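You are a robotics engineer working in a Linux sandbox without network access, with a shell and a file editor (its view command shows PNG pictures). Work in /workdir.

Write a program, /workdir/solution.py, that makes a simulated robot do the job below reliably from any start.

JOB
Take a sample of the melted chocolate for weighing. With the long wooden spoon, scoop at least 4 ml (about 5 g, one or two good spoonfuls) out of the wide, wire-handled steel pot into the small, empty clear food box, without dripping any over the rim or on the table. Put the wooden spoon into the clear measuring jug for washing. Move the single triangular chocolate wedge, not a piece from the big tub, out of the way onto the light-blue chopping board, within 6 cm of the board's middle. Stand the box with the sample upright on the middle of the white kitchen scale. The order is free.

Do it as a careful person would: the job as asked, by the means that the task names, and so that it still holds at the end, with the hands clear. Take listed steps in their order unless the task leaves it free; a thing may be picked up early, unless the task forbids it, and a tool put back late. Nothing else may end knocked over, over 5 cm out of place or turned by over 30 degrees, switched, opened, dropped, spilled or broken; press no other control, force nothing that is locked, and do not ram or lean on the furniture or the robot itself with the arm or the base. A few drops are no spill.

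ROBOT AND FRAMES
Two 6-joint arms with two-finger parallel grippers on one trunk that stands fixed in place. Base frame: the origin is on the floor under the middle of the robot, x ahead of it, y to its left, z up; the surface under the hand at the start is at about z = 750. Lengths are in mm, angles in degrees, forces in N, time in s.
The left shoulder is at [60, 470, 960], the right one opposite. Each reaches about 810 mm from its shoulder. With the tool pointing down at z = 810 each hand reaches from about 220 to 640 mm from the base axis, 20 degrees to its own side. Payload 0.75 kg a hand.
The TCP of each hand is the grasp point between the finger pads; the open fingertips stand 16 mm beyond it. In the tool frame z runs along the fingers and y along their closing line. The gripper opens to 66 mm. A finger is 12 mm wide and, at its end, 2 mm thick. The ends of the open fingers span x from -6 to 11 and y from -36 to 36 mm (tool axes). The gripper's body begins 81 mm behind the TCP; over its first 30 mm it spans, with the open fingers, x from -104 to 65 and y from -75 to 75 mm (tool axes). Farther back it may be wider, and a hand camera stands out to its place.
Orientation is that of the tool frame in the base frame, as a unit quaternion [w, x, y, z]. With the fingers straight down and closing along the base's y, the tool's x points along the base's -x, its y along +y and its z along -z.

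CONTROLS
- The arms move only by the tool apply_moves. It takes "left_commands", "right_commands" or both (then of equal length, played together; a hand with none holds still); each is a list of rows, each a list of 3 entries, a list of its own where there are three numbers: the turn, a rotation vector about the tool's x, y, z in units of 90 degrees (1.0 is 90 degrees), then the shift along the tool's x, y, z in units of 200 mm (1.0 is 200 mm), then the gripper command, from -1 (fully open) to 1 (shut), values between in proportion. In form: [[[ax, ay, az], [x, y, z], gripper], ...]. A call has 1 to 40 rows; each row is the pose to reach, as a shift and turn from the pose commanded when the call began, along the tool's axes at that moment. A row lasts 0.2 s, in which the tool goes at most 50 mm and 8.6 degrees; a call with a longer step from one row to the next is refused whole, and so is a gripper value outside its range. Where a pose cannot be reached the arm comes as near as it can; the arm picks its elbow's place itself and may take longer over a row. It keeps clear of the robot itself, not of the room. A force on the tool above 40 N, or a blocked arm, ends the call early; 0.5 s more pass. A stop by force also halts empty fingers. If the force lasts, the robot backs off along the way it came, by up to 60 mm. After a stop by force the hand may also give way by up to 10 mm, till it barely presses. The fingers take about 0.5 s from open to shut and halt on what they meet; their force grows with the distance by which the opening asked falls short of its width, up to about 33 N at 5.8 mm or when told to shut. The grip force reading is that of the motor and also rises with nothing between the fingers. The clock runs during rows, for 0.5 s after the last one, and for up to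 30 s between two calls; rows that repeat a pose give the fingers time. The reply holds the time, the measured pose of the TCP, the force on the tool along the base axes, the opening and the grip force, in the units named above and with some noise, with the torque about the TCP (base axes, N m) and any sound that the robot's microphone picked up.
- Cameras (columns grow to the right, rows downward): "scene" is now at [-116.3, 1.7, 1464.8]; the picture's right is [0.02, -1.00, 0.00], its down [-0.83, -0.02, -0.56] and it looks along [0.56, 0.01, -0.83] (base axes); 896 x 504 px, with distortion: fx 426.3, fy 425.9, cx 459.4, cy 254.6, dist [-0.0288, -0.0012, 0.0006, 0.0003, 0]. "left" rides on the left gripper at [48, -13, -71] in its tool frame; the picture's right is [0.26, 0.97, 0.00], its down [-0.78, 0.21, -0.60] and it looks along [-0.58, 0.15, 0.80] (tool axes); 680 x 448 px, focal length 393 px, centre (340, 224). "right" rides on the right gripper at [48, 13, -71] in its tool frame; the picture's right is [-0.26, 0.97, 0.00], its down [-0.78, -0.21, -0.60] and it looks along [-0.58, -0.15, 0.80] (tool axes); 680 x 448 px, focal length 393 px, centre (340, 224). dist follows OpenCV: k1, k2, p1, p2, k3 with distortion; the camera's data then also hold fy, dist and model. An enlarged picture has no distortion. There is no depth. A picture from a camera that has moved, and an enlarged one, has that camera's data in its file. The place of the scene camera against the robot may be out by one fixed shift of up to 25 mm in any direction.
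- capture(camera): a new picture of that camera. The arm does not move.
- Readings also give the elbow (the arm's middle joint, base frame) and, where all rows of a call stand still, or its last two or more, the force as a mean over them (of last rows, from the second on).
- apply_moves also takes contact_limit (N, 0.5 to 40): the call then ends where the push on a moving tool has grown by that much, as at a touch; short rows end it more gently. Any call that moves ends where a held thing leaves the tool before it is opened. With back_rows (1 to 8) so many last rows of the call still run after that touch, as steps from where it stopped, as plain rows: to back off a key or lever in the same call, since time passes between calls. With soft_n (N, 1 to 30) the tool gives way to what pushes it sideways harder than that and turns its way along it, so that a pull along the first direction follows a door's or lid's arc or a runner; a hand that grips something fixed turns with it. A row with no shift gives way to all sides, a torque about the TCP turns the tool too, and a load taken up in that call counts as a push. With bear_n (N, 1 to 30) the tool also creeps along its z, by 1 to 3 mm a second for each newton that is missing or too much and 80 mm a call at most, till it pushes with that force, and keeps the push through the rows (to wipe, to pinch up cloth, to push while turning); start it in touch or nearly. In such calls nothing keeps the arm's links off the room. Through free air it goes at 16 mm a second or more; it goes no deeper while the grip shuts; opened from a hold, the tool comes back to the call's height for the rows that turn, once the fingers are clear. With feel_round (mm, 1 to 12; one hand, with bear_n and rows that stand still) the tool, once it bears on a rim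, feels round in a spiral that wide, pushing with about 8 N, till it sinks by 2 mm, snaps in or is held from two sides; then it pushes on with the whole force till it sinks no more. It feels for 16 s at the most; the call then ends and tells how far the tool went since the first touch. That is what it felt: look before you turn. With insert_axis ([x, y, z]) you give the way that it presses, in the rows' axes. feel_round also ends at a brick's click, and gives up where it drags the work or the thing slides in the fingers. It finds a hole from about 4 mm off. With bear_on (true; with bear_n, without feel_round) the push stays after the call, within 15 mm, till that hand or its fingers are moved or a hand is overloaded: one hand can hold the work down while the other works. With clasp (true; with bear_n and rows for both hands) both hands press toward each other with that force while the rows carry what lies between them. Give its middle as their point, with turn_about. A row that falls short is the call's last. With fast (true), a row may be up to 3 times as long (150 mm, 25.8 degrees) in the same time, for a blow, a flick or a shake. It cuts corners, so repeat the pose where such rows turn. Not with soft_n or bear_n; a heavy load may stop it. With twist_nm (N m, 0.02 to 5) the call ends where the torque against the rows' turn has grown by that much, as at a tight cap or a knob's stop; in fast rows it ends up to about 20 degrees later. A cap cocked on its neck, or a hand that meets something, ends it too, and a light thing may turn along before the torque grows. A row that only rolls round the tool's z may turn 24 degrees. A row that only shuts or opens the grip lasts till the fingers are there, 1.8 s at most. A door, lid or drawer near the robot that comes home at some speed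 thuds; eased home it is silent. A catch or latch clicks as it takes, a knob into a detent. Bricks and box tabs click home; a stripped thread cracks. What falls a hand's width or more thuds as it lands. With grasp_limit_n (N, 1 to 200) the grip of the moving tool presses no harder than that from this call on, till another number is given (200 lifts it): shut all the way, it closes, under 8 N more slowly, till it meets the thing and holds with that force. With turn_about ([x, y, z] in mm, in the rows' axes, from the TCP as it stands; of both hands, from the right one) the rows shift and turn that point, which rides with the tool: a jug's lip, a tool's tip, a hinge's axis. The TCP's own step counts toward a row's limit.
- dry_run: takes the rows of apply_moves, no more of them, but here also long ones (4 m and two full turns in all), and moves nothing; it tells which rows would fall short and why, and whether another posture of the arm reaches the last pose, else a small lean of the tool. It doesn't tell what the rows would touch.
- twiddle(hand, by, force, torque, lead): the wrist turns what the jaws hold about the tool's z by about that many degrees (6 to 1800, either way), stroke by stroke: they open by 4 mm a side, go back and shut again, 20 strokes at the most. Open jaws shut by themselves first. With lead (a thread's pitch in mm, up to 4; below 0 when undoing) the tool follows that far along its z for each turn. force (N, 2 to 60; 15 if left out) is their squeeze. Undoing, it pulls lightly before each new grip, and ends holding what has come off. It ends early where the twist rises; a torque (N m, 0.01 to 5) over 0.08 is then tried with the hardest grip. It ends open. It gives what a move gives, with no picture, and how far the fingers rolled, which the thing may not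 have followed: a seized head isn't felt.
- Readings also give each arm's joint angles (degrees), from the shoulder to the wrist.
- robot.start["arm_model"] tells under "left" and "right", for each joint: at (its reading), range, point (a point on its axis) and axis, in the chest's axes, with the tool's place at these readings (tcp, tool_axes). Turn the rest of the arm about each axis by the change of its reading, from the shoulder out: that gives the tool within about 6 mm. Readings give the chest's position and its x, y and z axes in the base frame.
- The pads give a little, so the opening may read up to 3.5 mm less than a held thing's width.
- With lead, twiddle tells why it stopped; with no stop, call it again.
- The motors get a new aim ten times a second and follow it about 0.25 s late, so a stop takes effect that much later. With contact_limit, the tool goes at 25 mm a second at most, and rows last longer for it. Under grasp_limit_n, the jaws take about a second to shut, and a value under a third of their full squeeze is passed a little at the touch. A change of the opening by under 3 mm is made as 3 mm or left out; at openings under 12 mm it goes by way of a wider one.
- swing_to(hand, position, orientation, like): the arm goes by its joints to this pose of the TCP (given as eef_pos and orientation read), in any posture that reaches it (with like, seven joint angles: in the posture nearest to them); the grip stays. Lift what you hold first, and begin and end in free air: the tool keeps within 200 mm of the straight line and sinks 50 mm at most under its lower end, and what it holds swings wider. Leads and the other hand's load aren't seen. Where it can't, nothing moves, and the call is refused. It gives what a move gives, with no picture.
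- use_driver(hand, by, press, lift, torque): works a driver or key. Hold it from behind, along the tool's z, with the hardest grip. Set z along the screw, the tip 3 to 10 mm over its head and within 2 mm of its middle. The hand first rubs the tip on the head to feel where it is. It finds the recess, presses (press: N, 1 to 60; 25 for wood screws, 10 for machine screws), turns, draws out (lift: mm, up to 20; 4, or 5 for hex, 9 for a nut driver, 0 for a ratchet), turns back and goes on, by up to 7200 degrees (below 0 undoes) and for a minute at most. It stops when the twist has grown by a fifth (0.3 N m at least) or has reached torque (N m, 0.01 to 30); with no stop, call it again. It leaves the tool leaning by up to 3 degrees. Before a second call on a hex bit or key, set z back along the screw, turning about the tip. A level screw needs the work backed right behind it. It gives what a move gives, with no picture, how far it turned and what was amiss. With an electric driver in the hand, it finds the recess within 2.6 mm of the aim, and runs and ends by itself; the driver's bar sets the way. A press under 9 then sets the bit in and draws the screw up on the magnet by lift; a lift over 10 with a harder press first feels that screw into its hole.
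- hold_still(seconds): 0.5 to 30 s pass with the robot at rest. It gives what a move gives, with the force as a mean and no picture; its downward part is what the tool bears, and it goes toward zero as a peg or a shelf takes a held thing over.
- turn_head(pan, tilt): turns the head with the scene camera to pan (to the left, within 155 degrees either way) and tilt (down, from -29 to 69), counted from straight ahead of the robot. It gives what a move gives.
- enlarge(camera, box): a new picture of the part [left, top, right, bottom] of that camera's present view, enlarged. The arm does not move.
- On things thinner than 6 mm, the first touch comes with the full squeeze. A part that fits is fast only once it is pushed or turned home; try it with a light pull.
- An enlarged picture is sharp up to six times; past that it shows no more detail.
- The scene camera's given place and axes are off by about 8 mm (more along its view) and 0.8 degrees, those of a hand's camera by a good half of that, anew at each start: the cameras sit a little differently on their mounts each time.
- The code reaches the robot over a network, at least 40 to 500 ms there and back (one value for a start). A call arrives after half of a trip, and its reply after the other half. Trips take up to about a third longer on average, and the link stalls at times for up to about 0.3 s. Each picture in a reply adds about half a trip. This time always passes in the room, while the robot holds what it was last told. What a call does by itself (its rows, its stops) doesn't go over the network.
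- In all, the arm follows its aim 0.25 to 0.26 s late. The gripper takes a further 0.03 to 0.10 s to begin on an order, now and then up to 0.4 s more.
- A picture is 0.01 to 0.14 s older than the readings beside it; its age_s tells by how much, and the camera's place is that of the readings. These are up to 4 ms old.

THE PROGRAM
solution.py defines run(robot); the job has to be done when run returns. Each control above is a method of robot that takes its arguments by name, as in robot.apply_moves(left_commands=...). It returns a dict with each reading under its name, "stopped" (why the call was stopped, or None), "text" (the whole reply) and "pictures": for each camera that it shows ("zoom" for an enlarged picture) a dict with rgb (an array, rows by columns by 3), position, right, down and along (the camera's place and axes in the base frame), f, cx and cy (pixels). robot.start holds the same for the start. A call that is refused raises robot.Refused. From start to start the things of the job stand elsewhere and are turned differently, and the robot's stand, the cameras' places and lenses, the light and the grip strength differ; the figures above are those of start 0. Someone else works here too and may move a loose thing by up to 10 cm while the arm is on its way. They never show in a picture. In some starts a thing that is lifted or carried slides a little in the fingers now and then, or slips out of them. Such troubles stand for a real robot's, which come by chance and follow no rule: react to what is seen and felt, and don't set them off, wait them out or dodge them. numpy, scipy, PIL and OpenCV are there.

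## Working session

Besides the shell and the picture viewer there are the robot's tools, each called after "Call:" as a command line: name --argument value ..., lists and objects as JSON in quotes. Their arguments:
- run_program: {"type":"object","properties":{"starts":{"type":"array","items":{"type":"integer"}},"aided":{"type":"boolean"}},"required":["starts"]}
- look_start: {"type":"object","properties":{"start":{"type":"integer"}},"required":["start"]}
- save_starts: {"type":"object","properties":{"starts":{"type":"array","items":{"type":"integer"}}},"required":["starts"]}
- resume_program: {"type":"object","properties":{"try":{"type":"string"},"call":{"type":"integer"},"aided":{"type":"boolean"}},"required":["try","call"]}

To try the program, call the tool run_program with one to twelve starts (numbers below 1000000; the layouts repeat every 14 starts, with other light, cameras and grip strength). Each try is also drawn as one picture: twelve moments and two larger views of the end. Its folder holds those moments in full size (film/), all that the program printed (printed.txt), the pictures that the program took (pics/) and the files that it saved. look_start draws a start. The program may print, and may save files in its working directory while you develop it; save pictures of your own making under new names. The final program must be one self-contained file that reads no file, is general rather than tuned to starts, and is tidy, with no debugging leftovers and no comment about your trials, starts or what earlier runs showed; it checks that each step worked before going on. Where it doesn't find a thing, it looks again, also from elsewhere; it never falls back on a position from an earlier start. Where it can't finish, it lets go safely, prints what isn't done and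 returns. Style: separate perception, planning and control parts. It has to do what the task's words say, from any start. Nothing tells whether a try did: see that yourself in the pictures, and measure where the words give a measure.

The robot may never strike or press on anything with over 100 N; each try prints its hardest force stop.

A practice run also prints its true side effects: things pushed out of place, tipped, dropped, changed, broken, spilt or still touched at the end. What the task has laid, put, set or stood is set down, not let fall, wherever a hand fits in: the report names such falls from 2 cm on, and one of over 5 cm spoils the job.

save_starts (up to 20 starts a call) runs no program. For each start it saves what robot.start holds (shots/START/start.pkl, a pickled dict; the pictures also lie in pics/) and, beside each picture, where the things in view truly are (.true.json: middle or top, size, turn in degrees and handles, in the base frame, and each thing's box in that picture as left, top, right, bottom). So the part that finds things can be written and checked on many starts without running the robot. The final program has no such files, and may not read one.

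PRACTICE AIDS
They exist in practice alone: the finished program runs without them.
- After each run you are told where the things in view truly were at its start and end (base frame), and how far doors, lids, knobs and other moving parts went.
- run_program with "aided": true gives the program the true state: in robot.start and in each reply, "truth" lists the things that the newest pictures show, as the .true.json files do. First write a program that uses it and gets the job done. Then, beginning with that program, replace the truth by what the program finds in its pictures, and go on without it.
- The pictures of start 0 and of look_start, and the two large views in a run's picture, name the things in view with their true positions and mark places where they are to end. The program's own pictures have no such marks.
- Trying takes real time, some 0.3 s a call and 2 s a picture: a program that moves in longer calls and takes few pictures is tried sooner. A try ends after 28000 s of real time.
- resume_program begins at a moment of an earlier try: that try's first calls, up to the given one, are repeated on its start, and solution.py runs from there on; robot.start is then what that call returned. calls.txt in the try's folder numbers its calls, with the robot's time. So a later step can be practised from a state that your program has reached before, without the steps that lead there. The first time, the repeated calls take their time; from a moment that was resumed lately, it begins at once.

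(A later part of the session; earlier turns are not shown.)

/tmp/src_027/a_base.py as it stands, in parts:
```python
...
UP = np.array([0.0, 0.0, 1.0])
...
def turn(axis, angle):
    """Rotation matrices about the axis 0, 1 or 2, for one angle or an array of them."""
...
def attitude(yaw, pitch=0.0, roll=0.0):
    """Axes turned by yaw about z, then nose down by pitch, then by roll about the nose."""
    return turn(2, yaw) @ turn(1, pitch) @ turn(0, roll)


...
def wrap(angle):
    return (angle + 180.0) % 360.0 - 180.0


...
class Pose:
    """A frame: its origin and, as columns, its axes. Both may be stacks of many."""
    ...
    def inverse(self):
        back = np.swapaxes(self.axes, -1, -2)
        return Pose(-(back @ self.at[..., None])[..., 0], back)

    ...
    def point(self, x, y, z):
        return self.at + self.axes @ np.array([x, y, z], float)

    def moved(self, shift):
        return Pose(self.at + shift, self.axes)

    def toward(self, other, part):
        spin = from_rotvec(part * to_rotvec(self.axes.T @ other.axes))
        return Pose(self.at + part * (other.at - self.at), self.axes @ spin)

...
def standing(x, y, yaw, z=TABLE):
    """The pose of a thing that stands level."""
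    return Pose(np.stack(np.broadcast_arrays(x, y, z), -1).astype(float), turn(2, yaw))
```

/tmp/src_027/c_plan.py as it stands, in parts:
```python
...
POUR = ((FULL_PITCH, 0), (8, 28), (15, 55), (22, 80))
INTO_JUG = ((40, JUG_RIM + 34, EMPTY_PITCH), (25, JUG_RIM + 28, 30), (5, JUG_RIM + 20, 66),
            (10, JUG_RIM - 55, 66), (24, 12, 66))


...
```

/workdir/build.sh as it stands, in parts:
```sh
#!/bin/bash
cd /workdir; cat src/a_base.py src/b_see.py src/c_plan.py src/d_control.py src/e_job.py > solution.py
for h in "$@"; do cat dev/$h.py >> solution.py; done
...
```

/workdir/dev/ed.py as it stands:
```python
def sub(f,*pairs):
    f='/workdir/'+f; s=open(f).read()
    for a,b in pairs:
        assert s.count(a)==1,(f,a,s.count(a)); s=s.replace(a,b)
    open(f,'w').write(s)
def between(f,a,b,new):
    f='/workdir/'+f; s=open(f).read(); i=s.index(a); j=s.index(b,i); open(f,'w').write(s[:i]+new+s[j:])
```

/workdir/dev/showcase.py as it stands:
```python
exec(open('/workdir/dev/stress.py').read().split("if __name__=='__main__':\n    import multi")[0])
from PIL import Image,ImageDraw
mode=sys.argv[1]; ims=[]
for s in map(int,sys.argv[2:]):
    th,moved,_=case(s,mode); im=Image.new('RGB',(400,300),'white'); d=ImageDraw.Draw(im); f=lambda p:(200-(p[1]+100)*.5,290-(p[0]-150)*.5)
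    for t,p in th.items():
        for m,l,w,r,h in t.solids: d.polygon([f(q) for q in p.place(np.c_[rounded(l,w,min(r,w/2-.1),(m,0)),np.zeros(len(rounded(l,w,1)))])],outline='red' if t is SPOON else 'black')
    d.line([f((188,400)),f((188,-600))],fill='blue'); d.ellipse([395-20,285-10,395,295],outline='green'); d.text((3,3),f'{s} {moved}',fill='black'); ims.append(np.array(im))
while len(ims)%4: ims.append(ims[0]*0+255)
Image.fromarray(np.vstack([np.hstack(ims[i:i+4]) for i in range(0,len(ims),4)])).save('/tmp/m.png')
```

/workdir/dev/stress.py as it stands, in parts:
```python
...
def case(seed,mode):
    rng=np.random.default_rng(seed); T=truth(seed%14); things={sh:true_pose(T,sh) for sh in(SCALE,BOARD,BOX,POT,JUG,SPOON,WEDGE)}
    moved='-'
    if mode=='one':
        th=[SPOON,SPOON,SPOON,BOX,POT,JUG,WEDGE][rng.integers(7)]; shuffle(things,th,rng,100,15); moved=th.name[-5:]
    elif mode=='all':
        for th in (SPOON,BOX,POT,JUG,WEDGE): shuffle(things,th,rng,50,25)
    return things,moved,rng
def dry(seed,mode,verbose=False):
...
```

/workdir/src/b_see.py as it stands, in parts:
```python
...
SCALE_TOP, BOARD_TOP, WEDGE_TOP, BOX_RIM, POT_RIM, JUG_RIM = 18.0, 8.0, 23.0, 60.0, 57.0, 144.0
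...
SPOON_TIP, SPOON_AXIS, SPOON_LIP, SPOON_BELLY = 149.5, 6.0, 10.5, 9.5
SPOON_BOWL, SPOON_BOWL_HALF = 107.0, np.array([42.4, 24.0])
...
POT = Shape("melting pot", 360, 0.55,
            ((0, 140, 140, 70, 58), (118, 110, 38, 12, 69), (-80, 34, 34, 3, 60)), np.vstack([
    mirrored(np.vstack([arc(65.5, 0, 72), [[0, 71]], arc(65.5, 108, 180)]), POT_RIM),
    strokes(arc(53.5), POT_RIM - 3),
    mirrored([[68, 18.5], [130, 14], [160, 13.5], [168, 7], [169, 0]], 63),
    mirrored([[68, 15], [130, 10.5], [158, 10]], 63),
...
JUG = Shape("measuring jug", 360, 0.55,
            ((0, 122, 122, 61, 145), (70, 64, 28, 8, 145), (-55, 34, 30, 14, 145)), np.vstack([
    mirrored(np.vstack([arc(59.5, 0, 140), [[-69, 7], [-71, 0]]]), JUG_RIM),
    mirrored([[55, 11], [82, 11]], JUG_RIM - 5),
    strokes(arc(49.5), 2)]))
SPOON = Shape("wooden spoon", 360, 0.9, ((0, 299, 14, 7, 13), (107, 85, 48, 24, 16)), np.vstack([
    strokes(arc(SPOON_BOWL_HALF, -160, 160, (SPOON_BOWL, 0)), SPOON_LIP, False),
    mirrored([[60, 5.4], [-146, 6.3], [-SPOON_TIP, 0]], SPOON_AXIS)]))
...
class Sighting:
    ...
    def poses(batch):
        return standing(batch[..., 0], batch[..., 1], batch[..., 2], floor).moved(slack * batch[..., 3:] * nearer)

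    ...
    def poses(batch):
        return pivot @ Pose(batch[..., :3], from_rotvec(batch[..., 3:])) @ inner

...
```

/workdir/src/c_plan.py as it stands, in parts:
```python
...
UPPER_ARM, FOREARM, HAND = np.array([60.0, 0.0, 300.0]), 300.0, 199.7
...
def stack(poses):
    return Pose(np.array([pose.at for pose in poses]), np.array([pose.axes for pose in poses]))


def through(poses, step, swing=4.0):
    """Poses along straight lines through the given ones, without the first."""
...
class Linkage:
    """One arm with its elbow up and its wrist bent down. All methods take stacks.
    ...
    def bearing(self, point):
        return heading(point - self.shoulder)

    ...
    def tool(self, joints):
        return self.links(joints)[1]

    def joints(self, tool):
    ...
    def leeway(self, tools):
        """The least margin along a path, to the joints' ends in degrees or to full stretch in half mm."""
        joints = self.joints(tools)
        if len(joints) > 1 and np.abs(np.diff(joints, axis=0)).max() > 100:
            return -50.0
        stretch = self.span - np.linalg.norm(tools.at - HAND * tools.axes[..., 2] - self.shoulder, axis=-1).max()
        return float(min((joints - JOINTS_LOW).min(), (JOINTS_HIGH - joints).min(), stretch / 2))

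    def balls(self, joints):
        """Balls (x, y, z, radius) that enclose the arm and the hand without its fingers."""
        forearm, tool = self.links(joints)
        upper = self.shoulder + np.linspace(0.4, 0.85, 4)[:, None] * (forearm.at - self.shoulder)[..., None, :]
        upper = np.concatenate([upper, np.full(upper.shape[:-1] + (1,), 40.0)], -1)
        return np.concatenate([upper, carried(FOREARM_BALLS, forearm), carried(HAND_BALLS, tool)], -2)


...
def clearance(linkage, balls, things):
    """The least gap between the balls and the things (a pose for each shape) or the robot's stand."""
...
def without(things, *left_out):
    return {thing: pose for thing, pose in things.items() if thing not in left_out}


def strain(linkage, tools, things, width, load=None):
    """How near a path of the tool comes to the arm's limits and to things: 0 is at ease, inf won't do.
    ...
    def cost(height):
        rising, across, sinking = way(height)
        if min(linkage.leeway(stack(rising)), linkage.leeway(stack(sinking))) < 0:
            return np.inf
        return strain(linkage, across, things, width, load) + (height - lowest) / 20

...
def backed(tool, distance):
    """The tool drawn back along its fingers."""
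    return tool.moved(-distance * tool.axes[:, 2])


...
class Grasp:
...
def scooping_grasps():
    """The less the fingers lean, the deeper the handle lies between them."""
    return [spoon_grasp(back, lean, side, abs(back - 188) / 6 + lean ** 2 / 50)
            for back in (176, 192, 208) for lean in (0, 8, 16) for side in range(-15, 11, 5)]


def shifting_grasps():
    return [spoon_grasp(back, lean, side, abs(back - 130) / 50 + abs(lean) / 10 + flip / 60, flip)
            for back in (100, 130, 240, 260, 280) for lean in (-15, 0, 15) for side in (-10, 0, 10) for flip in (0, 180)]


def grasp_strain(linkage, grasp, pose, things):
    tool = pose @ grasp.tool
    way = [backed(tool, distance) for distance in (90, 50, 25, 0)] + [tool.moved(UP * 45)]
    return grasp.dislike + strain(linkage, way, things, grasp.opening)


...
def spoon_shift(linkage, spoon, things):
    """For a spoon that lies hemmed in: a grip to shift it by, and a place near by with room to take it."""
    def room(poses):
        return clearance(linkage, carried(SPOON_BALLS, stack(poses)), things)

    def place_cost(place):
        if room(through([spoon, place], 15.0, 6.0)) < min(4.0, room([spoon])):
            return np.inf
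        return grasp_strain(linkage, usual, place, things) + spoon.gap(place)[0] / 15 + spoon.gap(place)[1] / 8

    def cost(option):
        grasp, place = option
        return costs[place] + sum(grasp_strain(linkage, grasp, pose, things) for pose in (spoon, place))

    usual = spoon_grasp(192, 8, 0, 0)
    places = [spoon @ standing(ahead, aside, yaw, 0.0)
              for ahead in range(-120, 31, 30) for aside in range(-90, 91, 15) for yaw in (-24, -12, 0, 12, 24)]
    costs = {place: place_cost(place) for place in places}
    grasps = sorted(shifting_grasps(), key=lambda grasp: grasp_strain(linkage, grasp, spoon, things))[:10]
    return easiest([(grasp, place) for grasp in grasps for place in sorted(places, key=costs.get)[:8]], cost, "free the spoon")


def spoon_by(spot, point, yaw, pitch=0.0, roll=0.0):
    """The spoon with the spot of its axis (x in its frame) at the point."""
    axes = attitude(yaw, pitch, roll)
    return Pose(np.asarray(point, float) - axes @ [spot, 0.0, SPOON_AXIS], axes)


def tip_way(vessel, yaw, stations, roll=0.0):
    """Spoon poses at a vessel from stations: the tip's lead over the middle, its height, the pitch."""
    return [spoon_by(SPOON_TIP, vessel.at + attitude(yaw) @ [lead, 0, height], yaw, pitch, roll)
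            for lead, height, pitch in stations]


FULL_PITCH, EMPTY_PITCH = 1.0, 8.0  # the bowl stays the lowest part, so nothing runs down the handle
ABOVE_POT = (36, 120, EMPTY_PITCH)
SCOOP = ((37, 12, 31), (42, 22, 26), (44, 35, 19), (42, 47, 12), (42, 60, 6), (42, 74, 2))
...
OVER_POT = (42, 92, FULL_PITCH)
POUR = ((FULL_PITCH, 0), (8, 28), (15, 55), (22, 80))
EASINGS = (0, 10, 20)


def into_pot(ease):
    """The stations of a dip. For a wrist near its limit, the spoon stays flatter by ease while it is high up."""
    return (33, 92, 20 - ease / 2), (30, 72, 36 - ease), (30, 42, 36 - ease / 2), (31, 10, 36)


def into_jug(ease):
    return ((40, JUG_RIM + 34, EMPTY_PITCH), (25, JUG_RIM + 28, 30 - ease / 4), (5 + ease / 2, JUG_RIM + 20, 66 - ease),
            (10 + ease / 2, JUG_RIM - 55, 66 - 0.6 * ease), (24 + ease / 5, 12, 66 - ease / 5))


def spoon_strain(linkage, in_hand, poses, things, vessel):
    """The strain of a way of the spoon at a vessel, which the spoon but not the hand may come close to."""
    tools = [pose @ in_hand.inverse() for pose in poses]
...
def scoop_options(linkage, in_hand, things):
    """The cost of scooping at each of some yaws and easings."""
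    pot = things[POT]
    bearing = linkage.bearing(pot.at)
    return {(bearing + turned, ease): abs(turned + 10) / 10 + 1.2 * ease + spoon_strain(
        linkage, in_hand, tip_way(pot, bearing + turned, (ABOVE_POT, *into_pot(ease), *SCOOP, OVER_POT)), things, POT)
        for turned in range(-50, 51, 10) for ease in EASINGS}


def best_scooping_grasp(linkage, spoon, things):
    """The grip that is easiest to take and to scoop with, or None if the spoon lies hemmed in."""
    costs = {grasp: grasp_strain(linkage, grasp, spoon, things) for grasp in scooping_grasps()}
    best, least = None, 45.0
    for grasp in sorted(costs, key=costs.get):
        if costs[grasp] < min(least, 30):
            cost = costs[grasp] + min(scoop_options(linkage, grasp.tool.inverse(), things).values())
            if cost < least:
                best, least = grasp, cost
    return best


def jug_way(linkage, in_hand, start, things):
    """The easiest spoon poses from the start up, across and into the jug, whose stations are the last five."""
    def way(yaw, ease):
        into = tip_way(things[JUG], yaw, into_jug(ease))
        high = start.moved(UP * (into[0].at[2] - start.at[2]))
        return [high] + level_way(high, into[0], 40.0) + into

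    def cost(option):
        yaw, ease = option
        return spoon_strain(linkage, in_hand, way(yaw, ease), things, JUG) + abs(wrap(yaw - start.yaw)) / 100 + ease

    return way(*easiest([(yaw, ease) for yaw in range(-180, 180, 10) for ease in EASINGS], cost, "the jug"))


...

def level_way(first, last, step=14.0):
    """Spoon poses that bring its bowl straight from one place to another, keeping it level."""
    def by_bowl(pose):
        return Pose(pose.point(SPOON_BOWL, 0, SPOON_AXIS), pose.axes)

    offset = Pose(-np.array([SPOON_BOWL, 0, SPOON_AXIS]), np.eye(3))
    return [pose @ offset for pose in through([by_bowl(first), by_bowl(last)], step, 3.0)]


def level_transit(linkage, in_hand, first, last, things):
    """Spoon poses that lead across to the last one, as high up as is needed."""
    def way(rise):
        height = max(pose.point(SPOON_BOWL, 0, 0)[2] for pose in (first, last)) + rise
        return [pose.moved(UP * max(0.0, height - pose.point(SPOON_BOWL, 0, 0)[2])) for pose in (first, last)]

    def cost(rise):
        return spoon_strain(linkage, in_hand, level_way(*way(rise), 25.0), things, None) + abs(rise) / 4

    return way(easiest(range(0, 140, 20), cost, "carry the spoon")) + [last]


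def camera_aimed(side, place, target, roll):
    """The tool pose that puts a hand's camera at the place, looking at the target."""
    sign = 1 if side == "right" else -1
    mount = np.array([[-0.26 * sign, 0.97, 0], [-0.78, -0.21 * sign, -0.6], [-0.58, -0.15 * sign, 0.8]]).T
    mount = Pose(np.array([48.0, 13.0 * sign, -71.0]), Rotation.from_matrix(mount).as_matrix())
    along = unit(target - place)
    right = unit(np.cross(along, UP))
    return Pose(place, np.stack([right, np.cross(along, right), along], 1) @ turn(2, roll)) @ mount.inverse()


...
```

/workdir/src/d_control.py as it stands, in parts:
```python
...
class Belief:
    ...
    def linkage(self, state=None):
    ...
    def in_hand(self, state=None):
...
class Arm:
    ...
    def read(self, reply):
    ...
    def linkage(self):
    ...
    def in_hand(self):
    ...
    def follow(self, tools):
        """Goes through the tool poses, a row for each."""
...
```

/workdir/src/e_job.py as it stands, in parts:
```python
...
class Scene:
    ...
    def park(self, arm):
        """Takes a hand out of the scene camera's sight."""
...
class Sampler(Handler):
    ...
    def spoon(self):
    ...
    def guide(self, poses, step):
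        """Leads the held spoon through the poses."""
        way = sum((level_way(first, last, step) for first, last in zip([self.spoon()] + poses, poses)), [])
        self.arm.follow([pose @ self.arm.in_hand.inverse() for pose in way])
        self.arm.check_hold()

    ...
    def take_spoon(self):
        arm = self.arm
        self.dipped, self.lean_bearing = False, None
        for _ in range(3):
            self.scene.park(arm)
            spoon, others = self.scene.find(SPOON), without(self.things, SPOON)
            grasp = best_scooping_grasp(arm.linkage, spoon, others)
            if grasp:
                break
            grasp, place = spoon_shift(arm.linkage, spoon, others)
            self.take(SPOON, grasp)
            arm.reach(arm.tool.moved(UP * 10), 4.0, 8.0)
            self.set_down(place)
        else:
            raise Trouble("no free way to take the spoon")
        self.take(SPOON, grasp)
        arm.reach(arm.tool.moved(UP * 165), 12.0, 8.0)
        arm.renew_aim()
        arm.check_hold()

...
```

```bash
cd /workdir; cat > /tmp/e3.py <<'EOF'
exec(open('/workdir/dev/ed.py').read())
sub('src/c_plan.py',
("""    \"\"\"Spoon poses at a vessel from stations: the tip's lead over the middle, its height, the pitch.\"\"\"
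    return [spoon_by(SPOON_TIP, vessel.at + attitude(yaw) @ [lead, 0, height], yaw, pitch, roll)
            for lead, height, pitch in stations]
""","""    \"\"\"Spoon poses at a vessel from stations: the tip's lead over the middle, its height, the pitch.\"\"\"
    return [spoon_by(SPOON_TIP, vessel.at + attitude(yaw) @ [lead, 0, height], yaw, pitch, rolled)
            for (lead, height, pitch), rolled in zip(stations, np.broadcast_to(roll, len(stations)))]
"""),
("EASINGS = (0, 10, 20)\n","""INTO_JUG = ((40, JUG_RIM + 34, EMPTY_PITCH), (25, JUG_RIM + 28, 30), (5, JUG_RIM + 20, 66),
            (10, JUG_RIM - 55, 66), (24, 12, 66))
"""),
("""

def into_jug(ease):
    return ((40, JUG_RIM + 34, EMPTY_PITCH), (25, JUG_RIM + 28, 30 - ease / 4), (5 + ease / 2, JUG_RIM + 20, 66 - ease),
            (10 + ease / 2, JUG_RIM - 55, 66 - 0.6 * ease), (24 + ease / 5, 12, 66 - ease / 5))
""",""),
("for ease in EASINGS}","for ease in (0, 10, 20)}"),
("""    \"\"\"The easiest spoon poses from the start up, across and into the jug, whose stations are the last five.\"\"\"
    def way(yaw, ease):
        into = tip_way(things[JUG], yaw, into_jug(ease))
""","""    \"\"\"The easiest spoon poses from the start up, across and into the jug; rolled, the hand is farther from the rim.\"\"\"
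    def way(yaw, roll):
        into = tip_way(things[JUG], yaw, INTO_JUG, (0, roll / 2, roll, roll, roll))
"""),
("""        yaw, ease = option
        return spoon_strain(linkage, in_hand, way(yaw, ease), things, JUG) + abs(wrap(yaw - start.yaw)) / 100 + ease

    return way(*easiest([(yaw, ease) for yaw in range(-180, 180, 10) for ease in EASINGS], cost, "the jug"))
""","""        yaw, roll = option
        return spoon_strain(linkage, in_hand, way(yaw, roll), things, JUG) + abs(wrap(yaw - start.yaw)) / 100 + abs(roll) / 2

    return way(*easiest([(yaw, roll) for yaw in range(-180, 180, 10) for roll in range(-60, 61, 30)], cost, "the jug"))
"""))
EOF
python3 /tmp/e3.py; ./build.sh hook; python3 dev/showcase.py one 36 74 148 212; cat > /tmp/t2.py <<'EOF'
exec(open('/workdir/dev/stress.py').read().split("if __name__=='__main__':\n    import multi")[0])
L=Linkage('right')
for s in (36,74):
    th,_,_=case(s,'one'); sp=th[SPOON]; o=without(th,SPOON)
    for g in sorted(shifting_grasps(),key=lambda g:grasp_strain(L,g,sp,o))[:3]: print(s,g.tool.at,g.tool.axes[:,2].round(2).tolist(),grasp_strain(L,g,sp,o))
    print(min(grasp_strain(L,g,sp,o) for g in scooping_grasps()))
e=easiest
def easiest(options,cost,what):
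    r=e(options,cost,what)
    if what=='the jug': print('  jug',r,round(cost(r)),end='')
    return r
for s in range(14): dry(s+14*3,'none')
EOF
python3 /tmp/t2.py
```

```text
36 [56.5  0.  14.7] [-0.26, 0.0, -0.97] 43.5684967856211
36 [-137.5    1.5   14.5] [0.26, -0.17, -0.95] 55.59059966110975
36 [56.5 -1.5 14.5] [-0.26, 0.17, -0.95] 60.41509532609216
inf
74 [52.5  1.7 15.8] [0.0, -0.17, -0.98] 17.56946930637449
74 [26.5  1.5 14.5] [-0.26, -0.17, -0.95] 36.23239861411659
74 [-131.7    1.8   16. ] [0.26, -0.17, -0.95] 39.66111939494443
inf
  jug (90, 0) 1  jug (100, 0) 1  jug (110, 0) 1  jug (-60, 0) 22  jug (100, 0) 1  jug (120, 0) 1  jug (60, -60) 30  jug (120, 0) 1  jug (90, 0) 1  jug (110, 0) 1  jug (90, 0) 0  jug (100, 0) 1  jug (-40, 0) 5  jug (110, 0) 1
```

View /tmp/m.png

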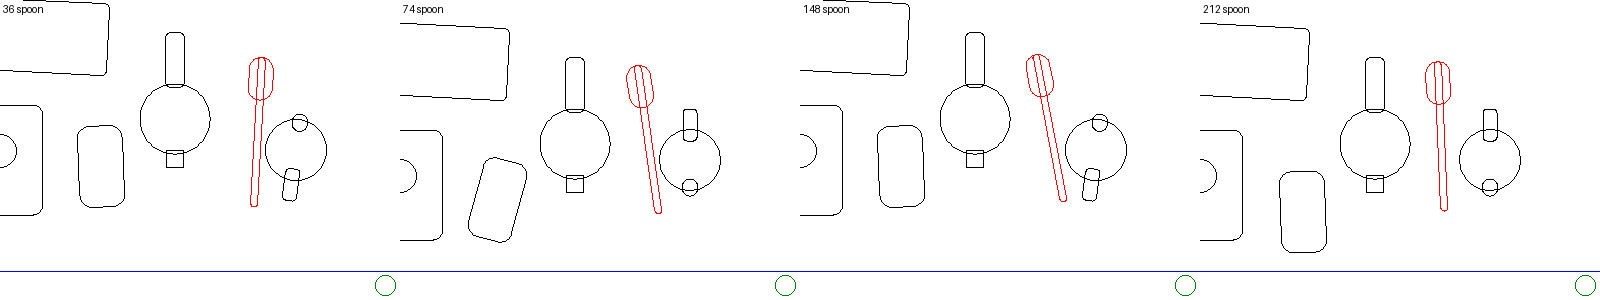

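```bash
cd /workdir; cat > /tmp/e4.py <<'EOF'
exec(open('/workdir/dev/ed.py').read())
sub('src/c_plan.py',
("""        return costs[place] + sum(grasp_strain(linkage, grasp, pose, things) for pose in (spoon, place))
""","""        way = [pose.moved(UP * 10) @ grasp.tool for pose in through([spoon, place], 25.0, 8.0)]
        return places[place] + grasps[grasp] + strain(linkage, way, things, 12.0) + grasp_strain(linkage, grasp, place, things)

    def best(options, rate, count):
        return dict(sorted(((option, rate(option)) for option in options), key=lambda rated: rated[1])[:count])
"""),
("""    places = [spoon @ standing(ahead, aside, yaw, 0.0)
              for ahead in range(-120, 31, 30) for aside in range(-90, 91, 15) for yaw in (-24, -12, 0, 12, 24)]
    costs = {place: place_cost(place) for place in places}
    grasps = sorted(shifting_grasps(), key=lambda grasp: grasp_strain(linkage, grasp, spoon, things))[:10]
    return easiest([(grasp, place) for grasp in grasps for place in sorted(places, key=costs.get)[:8]], cost, "free the spoon")
""","""    places = best([spoon @ standing(ahead, aside, yaw, 0.0) for ahead in range(-120, 31, 30)
                   for aside in range(-90, 91, 15) for yaw in range(-24, 25, 12)], place_cost, 50)
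    grasps = best(shifting_grasps(), lambda grasp: grasp_strain(linkage, grasp, spoon, things), 8)
    return easiest([(grasp, place) for grasp in grasps for place in places], cost, "free the spoon")
"""))
EOF
python3 /tmp/e4.py; ./build.sh hook; export OMP_NUM_THREADS=1 OPENBLAS_NUM_THREADS=1; python3 dev/stress.py one 280 | cut -c1-250; python3 dev/stress.py all 140 | cut -c1-250
```

```text
one 280 cases; max cpu 6 shifts 50
6 FAIL no free way to take the spoon <add_spoonful take_spoon> 12:pot/5 41:pot/6 153:pot/-7 209:pot/11 253:pot/9 279:pot/6
1 FAIL no free way to free the spoon <add_spoonful take_spoon spoon_shift> 130:jug/9
1 limit scoop 163:box/-8(-0)
all 140 cases; max cpu 7 shifts 30
3 FAIL no free way to free the spoon <add_spoonful take_spoon spoon_shift> 3:-/6 51:-/-4 95:-/5
3 FAIL no free way to take the spoon <add_spoonful take_spoon> 11:-/8 24:-/-9 122:-/-8
1 FAIL no free way to the pot <add_spoonful go_over_pot> 37:-/-7
1 touch spoon_to_jug 42:-/-6(-13)
1 limit scoop 61:-/-9(-1)
1 FAIL no free way to carry the spoon <add_spoonful fill_spoon scoop go_over_pot transit level_transit> 104:-/8
```

```bash
cd /workdir; cat > /tmp/e5.py <<'EOF'
exec(open('/workdir/dev/ed.py').read())
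sub('src/c_plan.py',
("""def best_scooping_grasp(linkage, spoon, things):
    \"\"\"The grip that is easiest to take and to scoop with, or None if the spoon lies hemmed in.\"\"\"
""","""def best_scooping_grasp(linkage, spoon, things, most):
    \"\"\"The grip that is easiest to take and to scoop with, or None if each costs more than that.\"\"\"
"""),
("best, least = None, 45.0","best, least = None, most"),
("if costs[grasp] < min(least, 30):","if costs[grasp] < min(least, most * 2 / 3):"))
sub('src/e_job.py',
("""        for _ in range(3):
            self.scene.park(arm)
""","""        for most in (45, 75, 150):
            self.scene.park(arm)
"""),
("best_scooping_grasp(arm.linkage, spoon, others)","best_scooping_grasp(arm.linkage, spoon, others, most)"))
EOF
python3 /tmp/e5.py; ./build.sh hook; cat > /tmp/t2.py <<'EOF'
exec(open('/workdir/dev/stress.py').read().split("if __name__=='__main__':\n    import multi")[0])
for s in (12,41,153,209,253,279): r=dry(s,'one'); print(s,r['fail'],r['worst'],r['out'])
e=easiest
def easiest(options,cost,what):
    r=e(options,cost,what)
    if what=='the jug': print('  jug',r,round(cost(r)))
    return r
for s in (42,104,37):
    r=dry(s,'all',True); print(s,r['fail'],r['pos'],r['worst'],r['out']); j=r['job']; a=j.sampler.arm; L=a.linkage
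    if s==42:
        tr=[p for k,p in a.robot.trace if k=='right']
        for i,p in enumerate(tr):
            q=Linkage('right').joints(p); b=L.balls(q); g=clearance(L,b,{JUG:j.scene.things[JUG]})
            if g<3: print(i,len(tr),p.at,round(g),int(np.argmin([clearance(L,x,{JUG:j.scene.things[JUG]}) for x in b])))
    else:
        b=a.balls(); print({t.name:round(clearance(L,b,{t:p})) for t,p in j.scene.things.items()},a.joints,j.sampler.spoon().point(SPOON_TIP,0,6))
EOF
python3 /tmp/t2.py
```

```text
12 None {'lee': (8.2, 'take_spoon take take approach'), 'gap': (20.0, 'scoop')} ['[-88 z0.00,0.00]', '[18 z0.26,0.00]', '[-60 z0.28,-0.25]']
41 no free way to take the spoon <add_spoonful take_spoon> {'lee': (12.4, 'move_wedge put set_down'), 'gap': (31.8, 'move_wedge put set_down')} ['[-88 z0.00,0.00]', '[-88 z0.00,0.00]', '[-88 z0.00,0.00]']
153 no free way to take the spoon <add_spoonful take_spoon> {'lee': (16.7, 'move_wedge put set_down'), 'gap': (31.8, 'move_wedge put set_down')} ['[-88 z0.00,0.00]', '[-88 z0.00,0.00]', '[-88 z0.00,0.00]']
209 no free way to take the spoon <add_spoonful take_spoon> {'lee': (14.1, 'move_wedge put'), 'gap': (35.9, 'move_wedge put set_down')} ['[-88 z0.00,0.00]', '[-88 z0.00,0.00]', '[-88 z0.00,0.00]']
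253 no free way to take the spoon <add_spoonful take_spoon> {'lee': (16.5, 'move_wedge put'), 'gap': (28.8, 'take_spoon')} ['[-108 z0.00,0.00]', '[-88 z0.00,0.00]', '[-88 z0.00,0.00]']
279 no free way to take the spoon <add_spoonful take_spoon> {'lee': (12.4, 'move_wedge put set_down'), 'gap': (35.8, 'move_wedge put set_down')} ['[-88 z0.00,0.00]', '[-88 z0.00,0.00]', '[-88 z0.00,0.00]']
  jug (80, -60) 45
42 None oon(403,-208,24) pot(450,-45,177) jug(360,-341,9) box(329,94,-164) {'lee': (16.3, 'move_wedge put set_down'), 'gap': (-12.6, 'spoon_to_jug')} ['[-24 z0.00,-0.26]']
451 495 [ 322.8 -367.6  923.1] 2 32
452 495 [ 314.9 -364.   923.1] -4 32
453 495 [ 306.9 -360.5  923.1] -10 32
454 495 [ 299.  -357.   923.1] -13 32
455 495 [ 298.9 -357.   938.4] 2 32
104 no free way to carry the spoon <add_spoonful fill_spoon scoop go_over_pot transit level_transit> oon(244,-149,-85) pot(482,-32,2) jug(429,-317,-14) box(355,128,-177) {'lee': (20.8, 'move_wedge put set_down'), 'gap': (20.1, 'take_spoon take take')} ['[-26 z0.14,-0.26]']
{'kitchen scale': 90, 'chopping board': 90, 'food box': 90, 'melting pot': 90, 'measuring jug': 90, 'chocolate wedge': 90} [ 60.6  22.   86.9   5.1  89.9 141. ] [ 256.5 -298.3  921. ]
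37 no free way to the pot <add_spoonful go_over_pot> oon(465,-161,-16) pot(522,-46,-170) jug(456,-259,10) box(346,67,12) {'lee': (7.9, 'scoop'), 'gap': (21.0, 'take_spoon set_down')} ['[-132 z0.26,0.17]', '[-128 z0.00,0.00]', '[-60 z0.28,0.00]']
{'kitchen scale': 73, 'chopping board': 73, 'food box': 73, 'melting pot': 73, 'measuring jug': 73, 'chocolate wedge': 73} [ 61.   21.1 100.5   0.8  55.8  -3.7] [369.8  88.7 845.5]
```

```bash
cd /workdir; cat > /tmp/e6.py <<'EOF'
exec(open('/workdir/dev/ed.py').read())
between('src/c_plan.py',"def level_transit(","def camera_aimed(",'''def level_transit(linkage, in_hand, first, last, things):
    """Spoon poses that lead across to the last one, as high up as is needed, turning about its bowl or its middle."""
    def way(rise, about_middle):
        height = max(pose.point(SPOON_BOWL, 0, 0)[2] for pose in (first, last)) + rise
        start, end = (pose.moved(UP * max(0.0, height - pose.point(SPOON_BOWL, 0, 0)[2])) for pose in (first, last))
        return [start, *(start.toward(end, part) for part in (0.25, 0.5, 0.75) if about_middle), end]

    def cost(option):
        rise, about_middle = option
        return spoon_strain(linkage, in_hand, level_way(way(*option), 25.0), things, None) + rise / 4 + 12 * about_middle

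    return way(*easiest([(rise, about_middle) for rise in range(0, 140, 20) for about_middle in (False, True)],
                        cost, "carry the spoon")) + [last]


''')
between('src/c_plan.py',"def level_way(","def level_transit(",'''def level_way(poses, step):
    """Spoon poses that bring its bowl straight from each of the poses to the next, without the first."""
    bowl = Pose(np.array([SPOON_BOWL, 0, SPOON_AXIS]), np.eye(3))
    return [pose @ bowl.inverse() for pose in through([pose @ bowl for pose in poses], step, 3.0)]


''')
sub('src/c_plan.py',
("level_way(high, into[0], 40.0)","level_way([high, into[0]], 40.0)"),
("""        return spoon_strain(linkage, in_hand, way(yaw, roll), things, JUG) + abs(wrap(yaw - start.yaw)) / 100 + abs(roll) / 2
""","""        poses = way(yaw, roll)
        return (spoon_strain(linkage, in_hand, poses, things, JUG) + abs(wrap(yaw - start.yaw)) / 100 + abs(roll) / 2
                + strain(linkage, [backed(poses[-1] @ in_hand.inverse(), 60)], things, 36.0) / 2)
"""))
sub('src/e_job.py',
("""        way = sum((level_way(first, last, step) for first, last in zip([self.spoon()] + poses, poses)), [])
        self.arm.follow([pose @ self.arm.in_hand.inverse() for pose in way])
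""","""        self.arm.follow([pose @ self.arm.in_hand.inverse() for pose in level_way([self.spoon(), *poses], step)])
"""))
EOF
python3 /tmp/e6.py; ./build.sh hook; grep -n "def level_way" -B3 -A22 src/c_plan.py | head -50; export OMP_NUM_THREADS=1 OPENBLAS_NUM_THREADS=1; python3 dev/stress.py all 140 | cut -c1-250; python3 dev/stress.py one 140 1000 | cut -c1-250
```

```text
348-    return [spoon_by(SPOON_BOWL + 12, over, yaw, pitch, side * roll) for pitch, roll in POUR]
349-
350-
351:def level_way(poses, step):
352-    """Spoon poses that bring its bowl straight from each of the poses to the next, without the first."""
353-    bowl = Pose(np.array([SPOON_BOWL, 0, SPOON_AXIS]), np.eye(3))
354-    return [pose @ bowl.inverse() for pose in through([pose @ bowl for pose in poses], step, 3.0)]
355-
356-
357-def level_transit(linkage, in_hand, first, last, things):
358-    """Spoon poses that lead across to the last one, as high up as is needed, turning about its bowl or its middle."""
359-    def way(rise, about_middle):
360-        height = max(pose.point(SPOON_BOWL, 0, 0)[2] for pose in (first, last)) + rise
361-        start, end = (pose.moved(UP * max(0.0, height - pose.point(SPOON_BOWL, 0, 0)[2])) for pose in (first, last))
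362-        return [start, *(start.toward(end, part) for part in (0.25, 0.5, 0.75) if about_middle), end]
363-
364-    def cost(option):
365-        rise, about_middle = option
366-        return spoon_strain(linkage, in_hand, level_way(way(*option), 25.0), things, None) + rise / 4 + 12 * about_middle
367-
368-    return way(*easiest([(rise, about_middle) for rise in range(0, 140, 20) for about_middle in (False, True)],
369-                        cost, "carry the spoon")) + [last]
370-
371-
372-def camera_aimed(side, place, target, roll):
373-    """The tool pose that puts a hand's camera at the place, looking at the target."""
all 140 cases; max cpu 6 shifts 30
3 FAIL no free way to free the spoon <add_spoonful take_spoon spoon_shift> 3:-/6 51:-/-4 95:-/5
2 FAIL no free way to the pot <add_spoonful fill_spoon scoop go_over_pot> 24:-/-9 122:-/-8
1 FAIL no free way to the pot <add_spoonful go_over_pot> 37:-/-7
1 limit scoop 61:-/-9(-1)
1 FAIL no free way to carry the spoon <add_spoonful fill_spoon scoop go_over_pot transit level_transit> 104:-/8
one 140 cases; max cpu 5 shifts 18
1 FAIL no free way to the pot <add_spoonful fill_spoon scoop go_over_pot> 1118:dge/-9
1 FAIL no free way to the pot <add_spoonful go_over_pot> 1128:pot/-5
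```

```bash
cd /workdir; cat > /tmp/t2.py <<'EOF'
exec(open('/workdir/dev/stress.py').read().split("if __name__=='__main__':\n    import multi")[0])
def rep(L,ih,poses,th):
    tl=stack([p@ih.inverse() for p in poses]); q=L.joints(tl); st=(L.span-np.linalg.norm(tl.at-HAND*tl.axes[...,2]-L.shoulder,axis=-1))
    return f"lee {L.leeway(tl):.0f} max {q.max(0).round().astype(int).tolist()} min {q.min(0).round().astype(int).tolist()} stretch {st.min():.0f}@{st.argmin()} tilt@{q[:,4].argmax()} room {clearance(L,L.balls(q),th):.0f}"
for mode,s in (('all',104),('one',1118),('all',24),('all',122)):
    r=dry(s,mode,True); print(s,r['fail'][:30],r['pos'],r['out']); j=r['job']; a=j.sampler.arm; L=a.linkage; th=j.scene.things; print(a.belief.state.round().astype(int).tolist())
    if s==104:
        c=scoop_options(L,a.in_hand,th); yaw,ease=min(c,key=c.get); last=tip_way(th[POT],yaw,[ABOVE_POT])[0]; f=j.sampler.spoon(); print(f.yaw,yaw)
        for rise in (0,60):
            print(rep(L,a.in_hand,level_way([f.moved(UP*rise),last.moved(UP*(rise+f.at[2]-last.at[2]))],25.),th))
    else:
        for t in (-20,0,20): print(t,rep(L,a.in_hand,tip_way(th[POT],L.bearing(th[POT].at)+t,(ABOVE_POT,*into_pot(20),*SCOOP,OVER_POT)),th))
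EOF
python3 /tmp/t2.py
```

```text
104 no free way to carry the spoon oon(244,-149,-85) pot(482,-32,2) jug(429,-317,-14) box(355,128,-177) ['[-26 z0.14,-0.26]']
[0, 0, 0, 3, -3, 2, 8, -14, 1, 0, 0, 0, 0, 0, 0]
-85.30557409372064 97.51432726634391
lee -50 max [59, 43, 85, 10, 94, 177] min [32, 23, 49, -11, 67, -180] stretch 32@26 tilt@16 room 105
lee -50 max [59, 45, 77, 10, 106, 178] min [32, 21, 35, -10, 77, -180] stretch 12@26 tilt@19 room 154
1118 no free way to the pot <add_sp oon(275,-132,-95) pot(442,-50,0) jug(420,-226,-89) box(365,130,17) ['[-42 z0.14,0.00]']
[-1, -1, -2, -3, -11, -9, -3, -9, -4, -2, 0, 0, -4, -8, -1]
-20 lee -5 max [58, 57, 94, 13, 131, 40] min [51, 26, 41, 0, 75, 32] stretch 18@4 tilt@4 room 37
0 lee -4 max [51, 55, 99, -1, 130, 15] min [51, 24, 45, -2, 71, 10] stretch 23@4 tilt@4 room 25
20 lee 1 max [51, 53, 98, -2, 125, -9] min [45, 24, 48, -13, 70, -12] stretch 28@4 tilt@4 room 12
24 no free way to the pot <add_sp oon(348,-165,4) pot(548,-22,-180) jug(432,-334,-10) box(294,106,178) ['[22 z0.00,0.00]', '[22 z0.00,0.00]', '[-60 z0.28,-0.25]']
[-2, -1, 0, 6, 1, 4, -5, -4, -1, 1, 0, 0, 5, -10, 0]
-20 lee -28 max [55, 71, 70, -3, 129, 29] min [49, 41, 12, -18, 70, 17] stretch -55@4 tilt@4 room 82
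0 lee -20 max [49, 71, 81, -15, 128, 4] min [48, 35, 12, -18, 60, -10] stretch -40@4 tilt@4 room 84
20 lee -15 max [47, 71, 82, -15, 122, -24] min [41, 34, 12, -28, 55, -35] stretch -29@4 tilt@4 room 47
122 no free way to the pot <add_sp oon(390,-141,-6) pot(547,-27,-172) jug(488,-282,2) box(334,99,175) ['[22 z0.00,0.00]', '[-60 z0.28,-0.25]']
[0, 0, -1, 1, -6, 3, 1, 6, 2, -2, 0, 0, -1, -9, 0]
-20 lee -19 max [55, 70, 76, -4, 137, 36] min [48, 38, 12, -18, 77, 16] stretch -39@4 tilt@4 room 86
0 lee -8 max [49, 69, 89, -15, 134, 13] min [47, 30, 12, -20, 64, -10] stretch -16@4 tilt@4 room 64
20 lee 1 max [45, 65, 93, -17, 122, -15] min [40, 27, 21, -26, 55, -32] stretch 2@4 tilt@4 room 21
```

```bash
cd /workdir; cat > /tmp/e7.py <<'EOF'
exec(open('/workdir/dev/ed.py').read())
sub('src/c_plan.py',
("""        return [start, *(start.toward(end, part) for part in (0.25, 0.5, 0.75) if about_middle), end]
""","""        swing = wrap(end.yaw - linkage.bearing(end.at)) - wrap(start.yaw - linkage.bearing(end.at))
        return [start, *(Pose(start.at + part * (end.at - start.at), turn(2, part * swing) @ start.axes)
                         for part in (0.25, 0.5, 0.75) if about_middle), end]
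"""),
("""the spoon stays flatter by ease while it is high up.\"\"\"
    return (33, 92, 20 - ease / 2), (30, 72, 36 - ease), (30, 42, 36 - ease / 2), (31, 10, 36)
""","""the spoon stays flatter by up to ease.\"\"\"
    return ((33, 92, 20 - ease / 2), (30, 72, 36 - ease), (30 + ease / 5, 42, 36 - ease / 2),
            (31 + ease / 4, 10, 36 - ease / 5))
"""))
EOF
python3 /tmp/e7.py; ./build.sh hook; cat > /tmp/t3.py <<'EOF'
exec(open('/workdir/dev/stress.py').read().split("if __name__=='__main__':\n    import multi")[0])
for mode,s in (('all',104),('one',1118),('all',122),('all',61),('one',163)): r=dry(s,mode); print(s,r['fail'],r['worst'])
EOF
python3 /tmp/t3.py
```

```text
104 None {'lee': (12.4, 'scoop'), 'gap': (20.1, 'take_spoon take take')}
1118 None {'lee': (3.5, 'scoop'), 'gap': (16.7, 'spoon_to_jug')}
122 None {'lee': (5.5, 'scoop'), 'gap': (23.4, 'spoon_to_jug')}
61 None {'lee': (5.6, 'scoop'), 'gap': (22.0, 'spoon_to_jug')}
163 None {'lee': (-0.4, 'scoop'), 'gap': (19.8, 'spoon_to_jug')}
```

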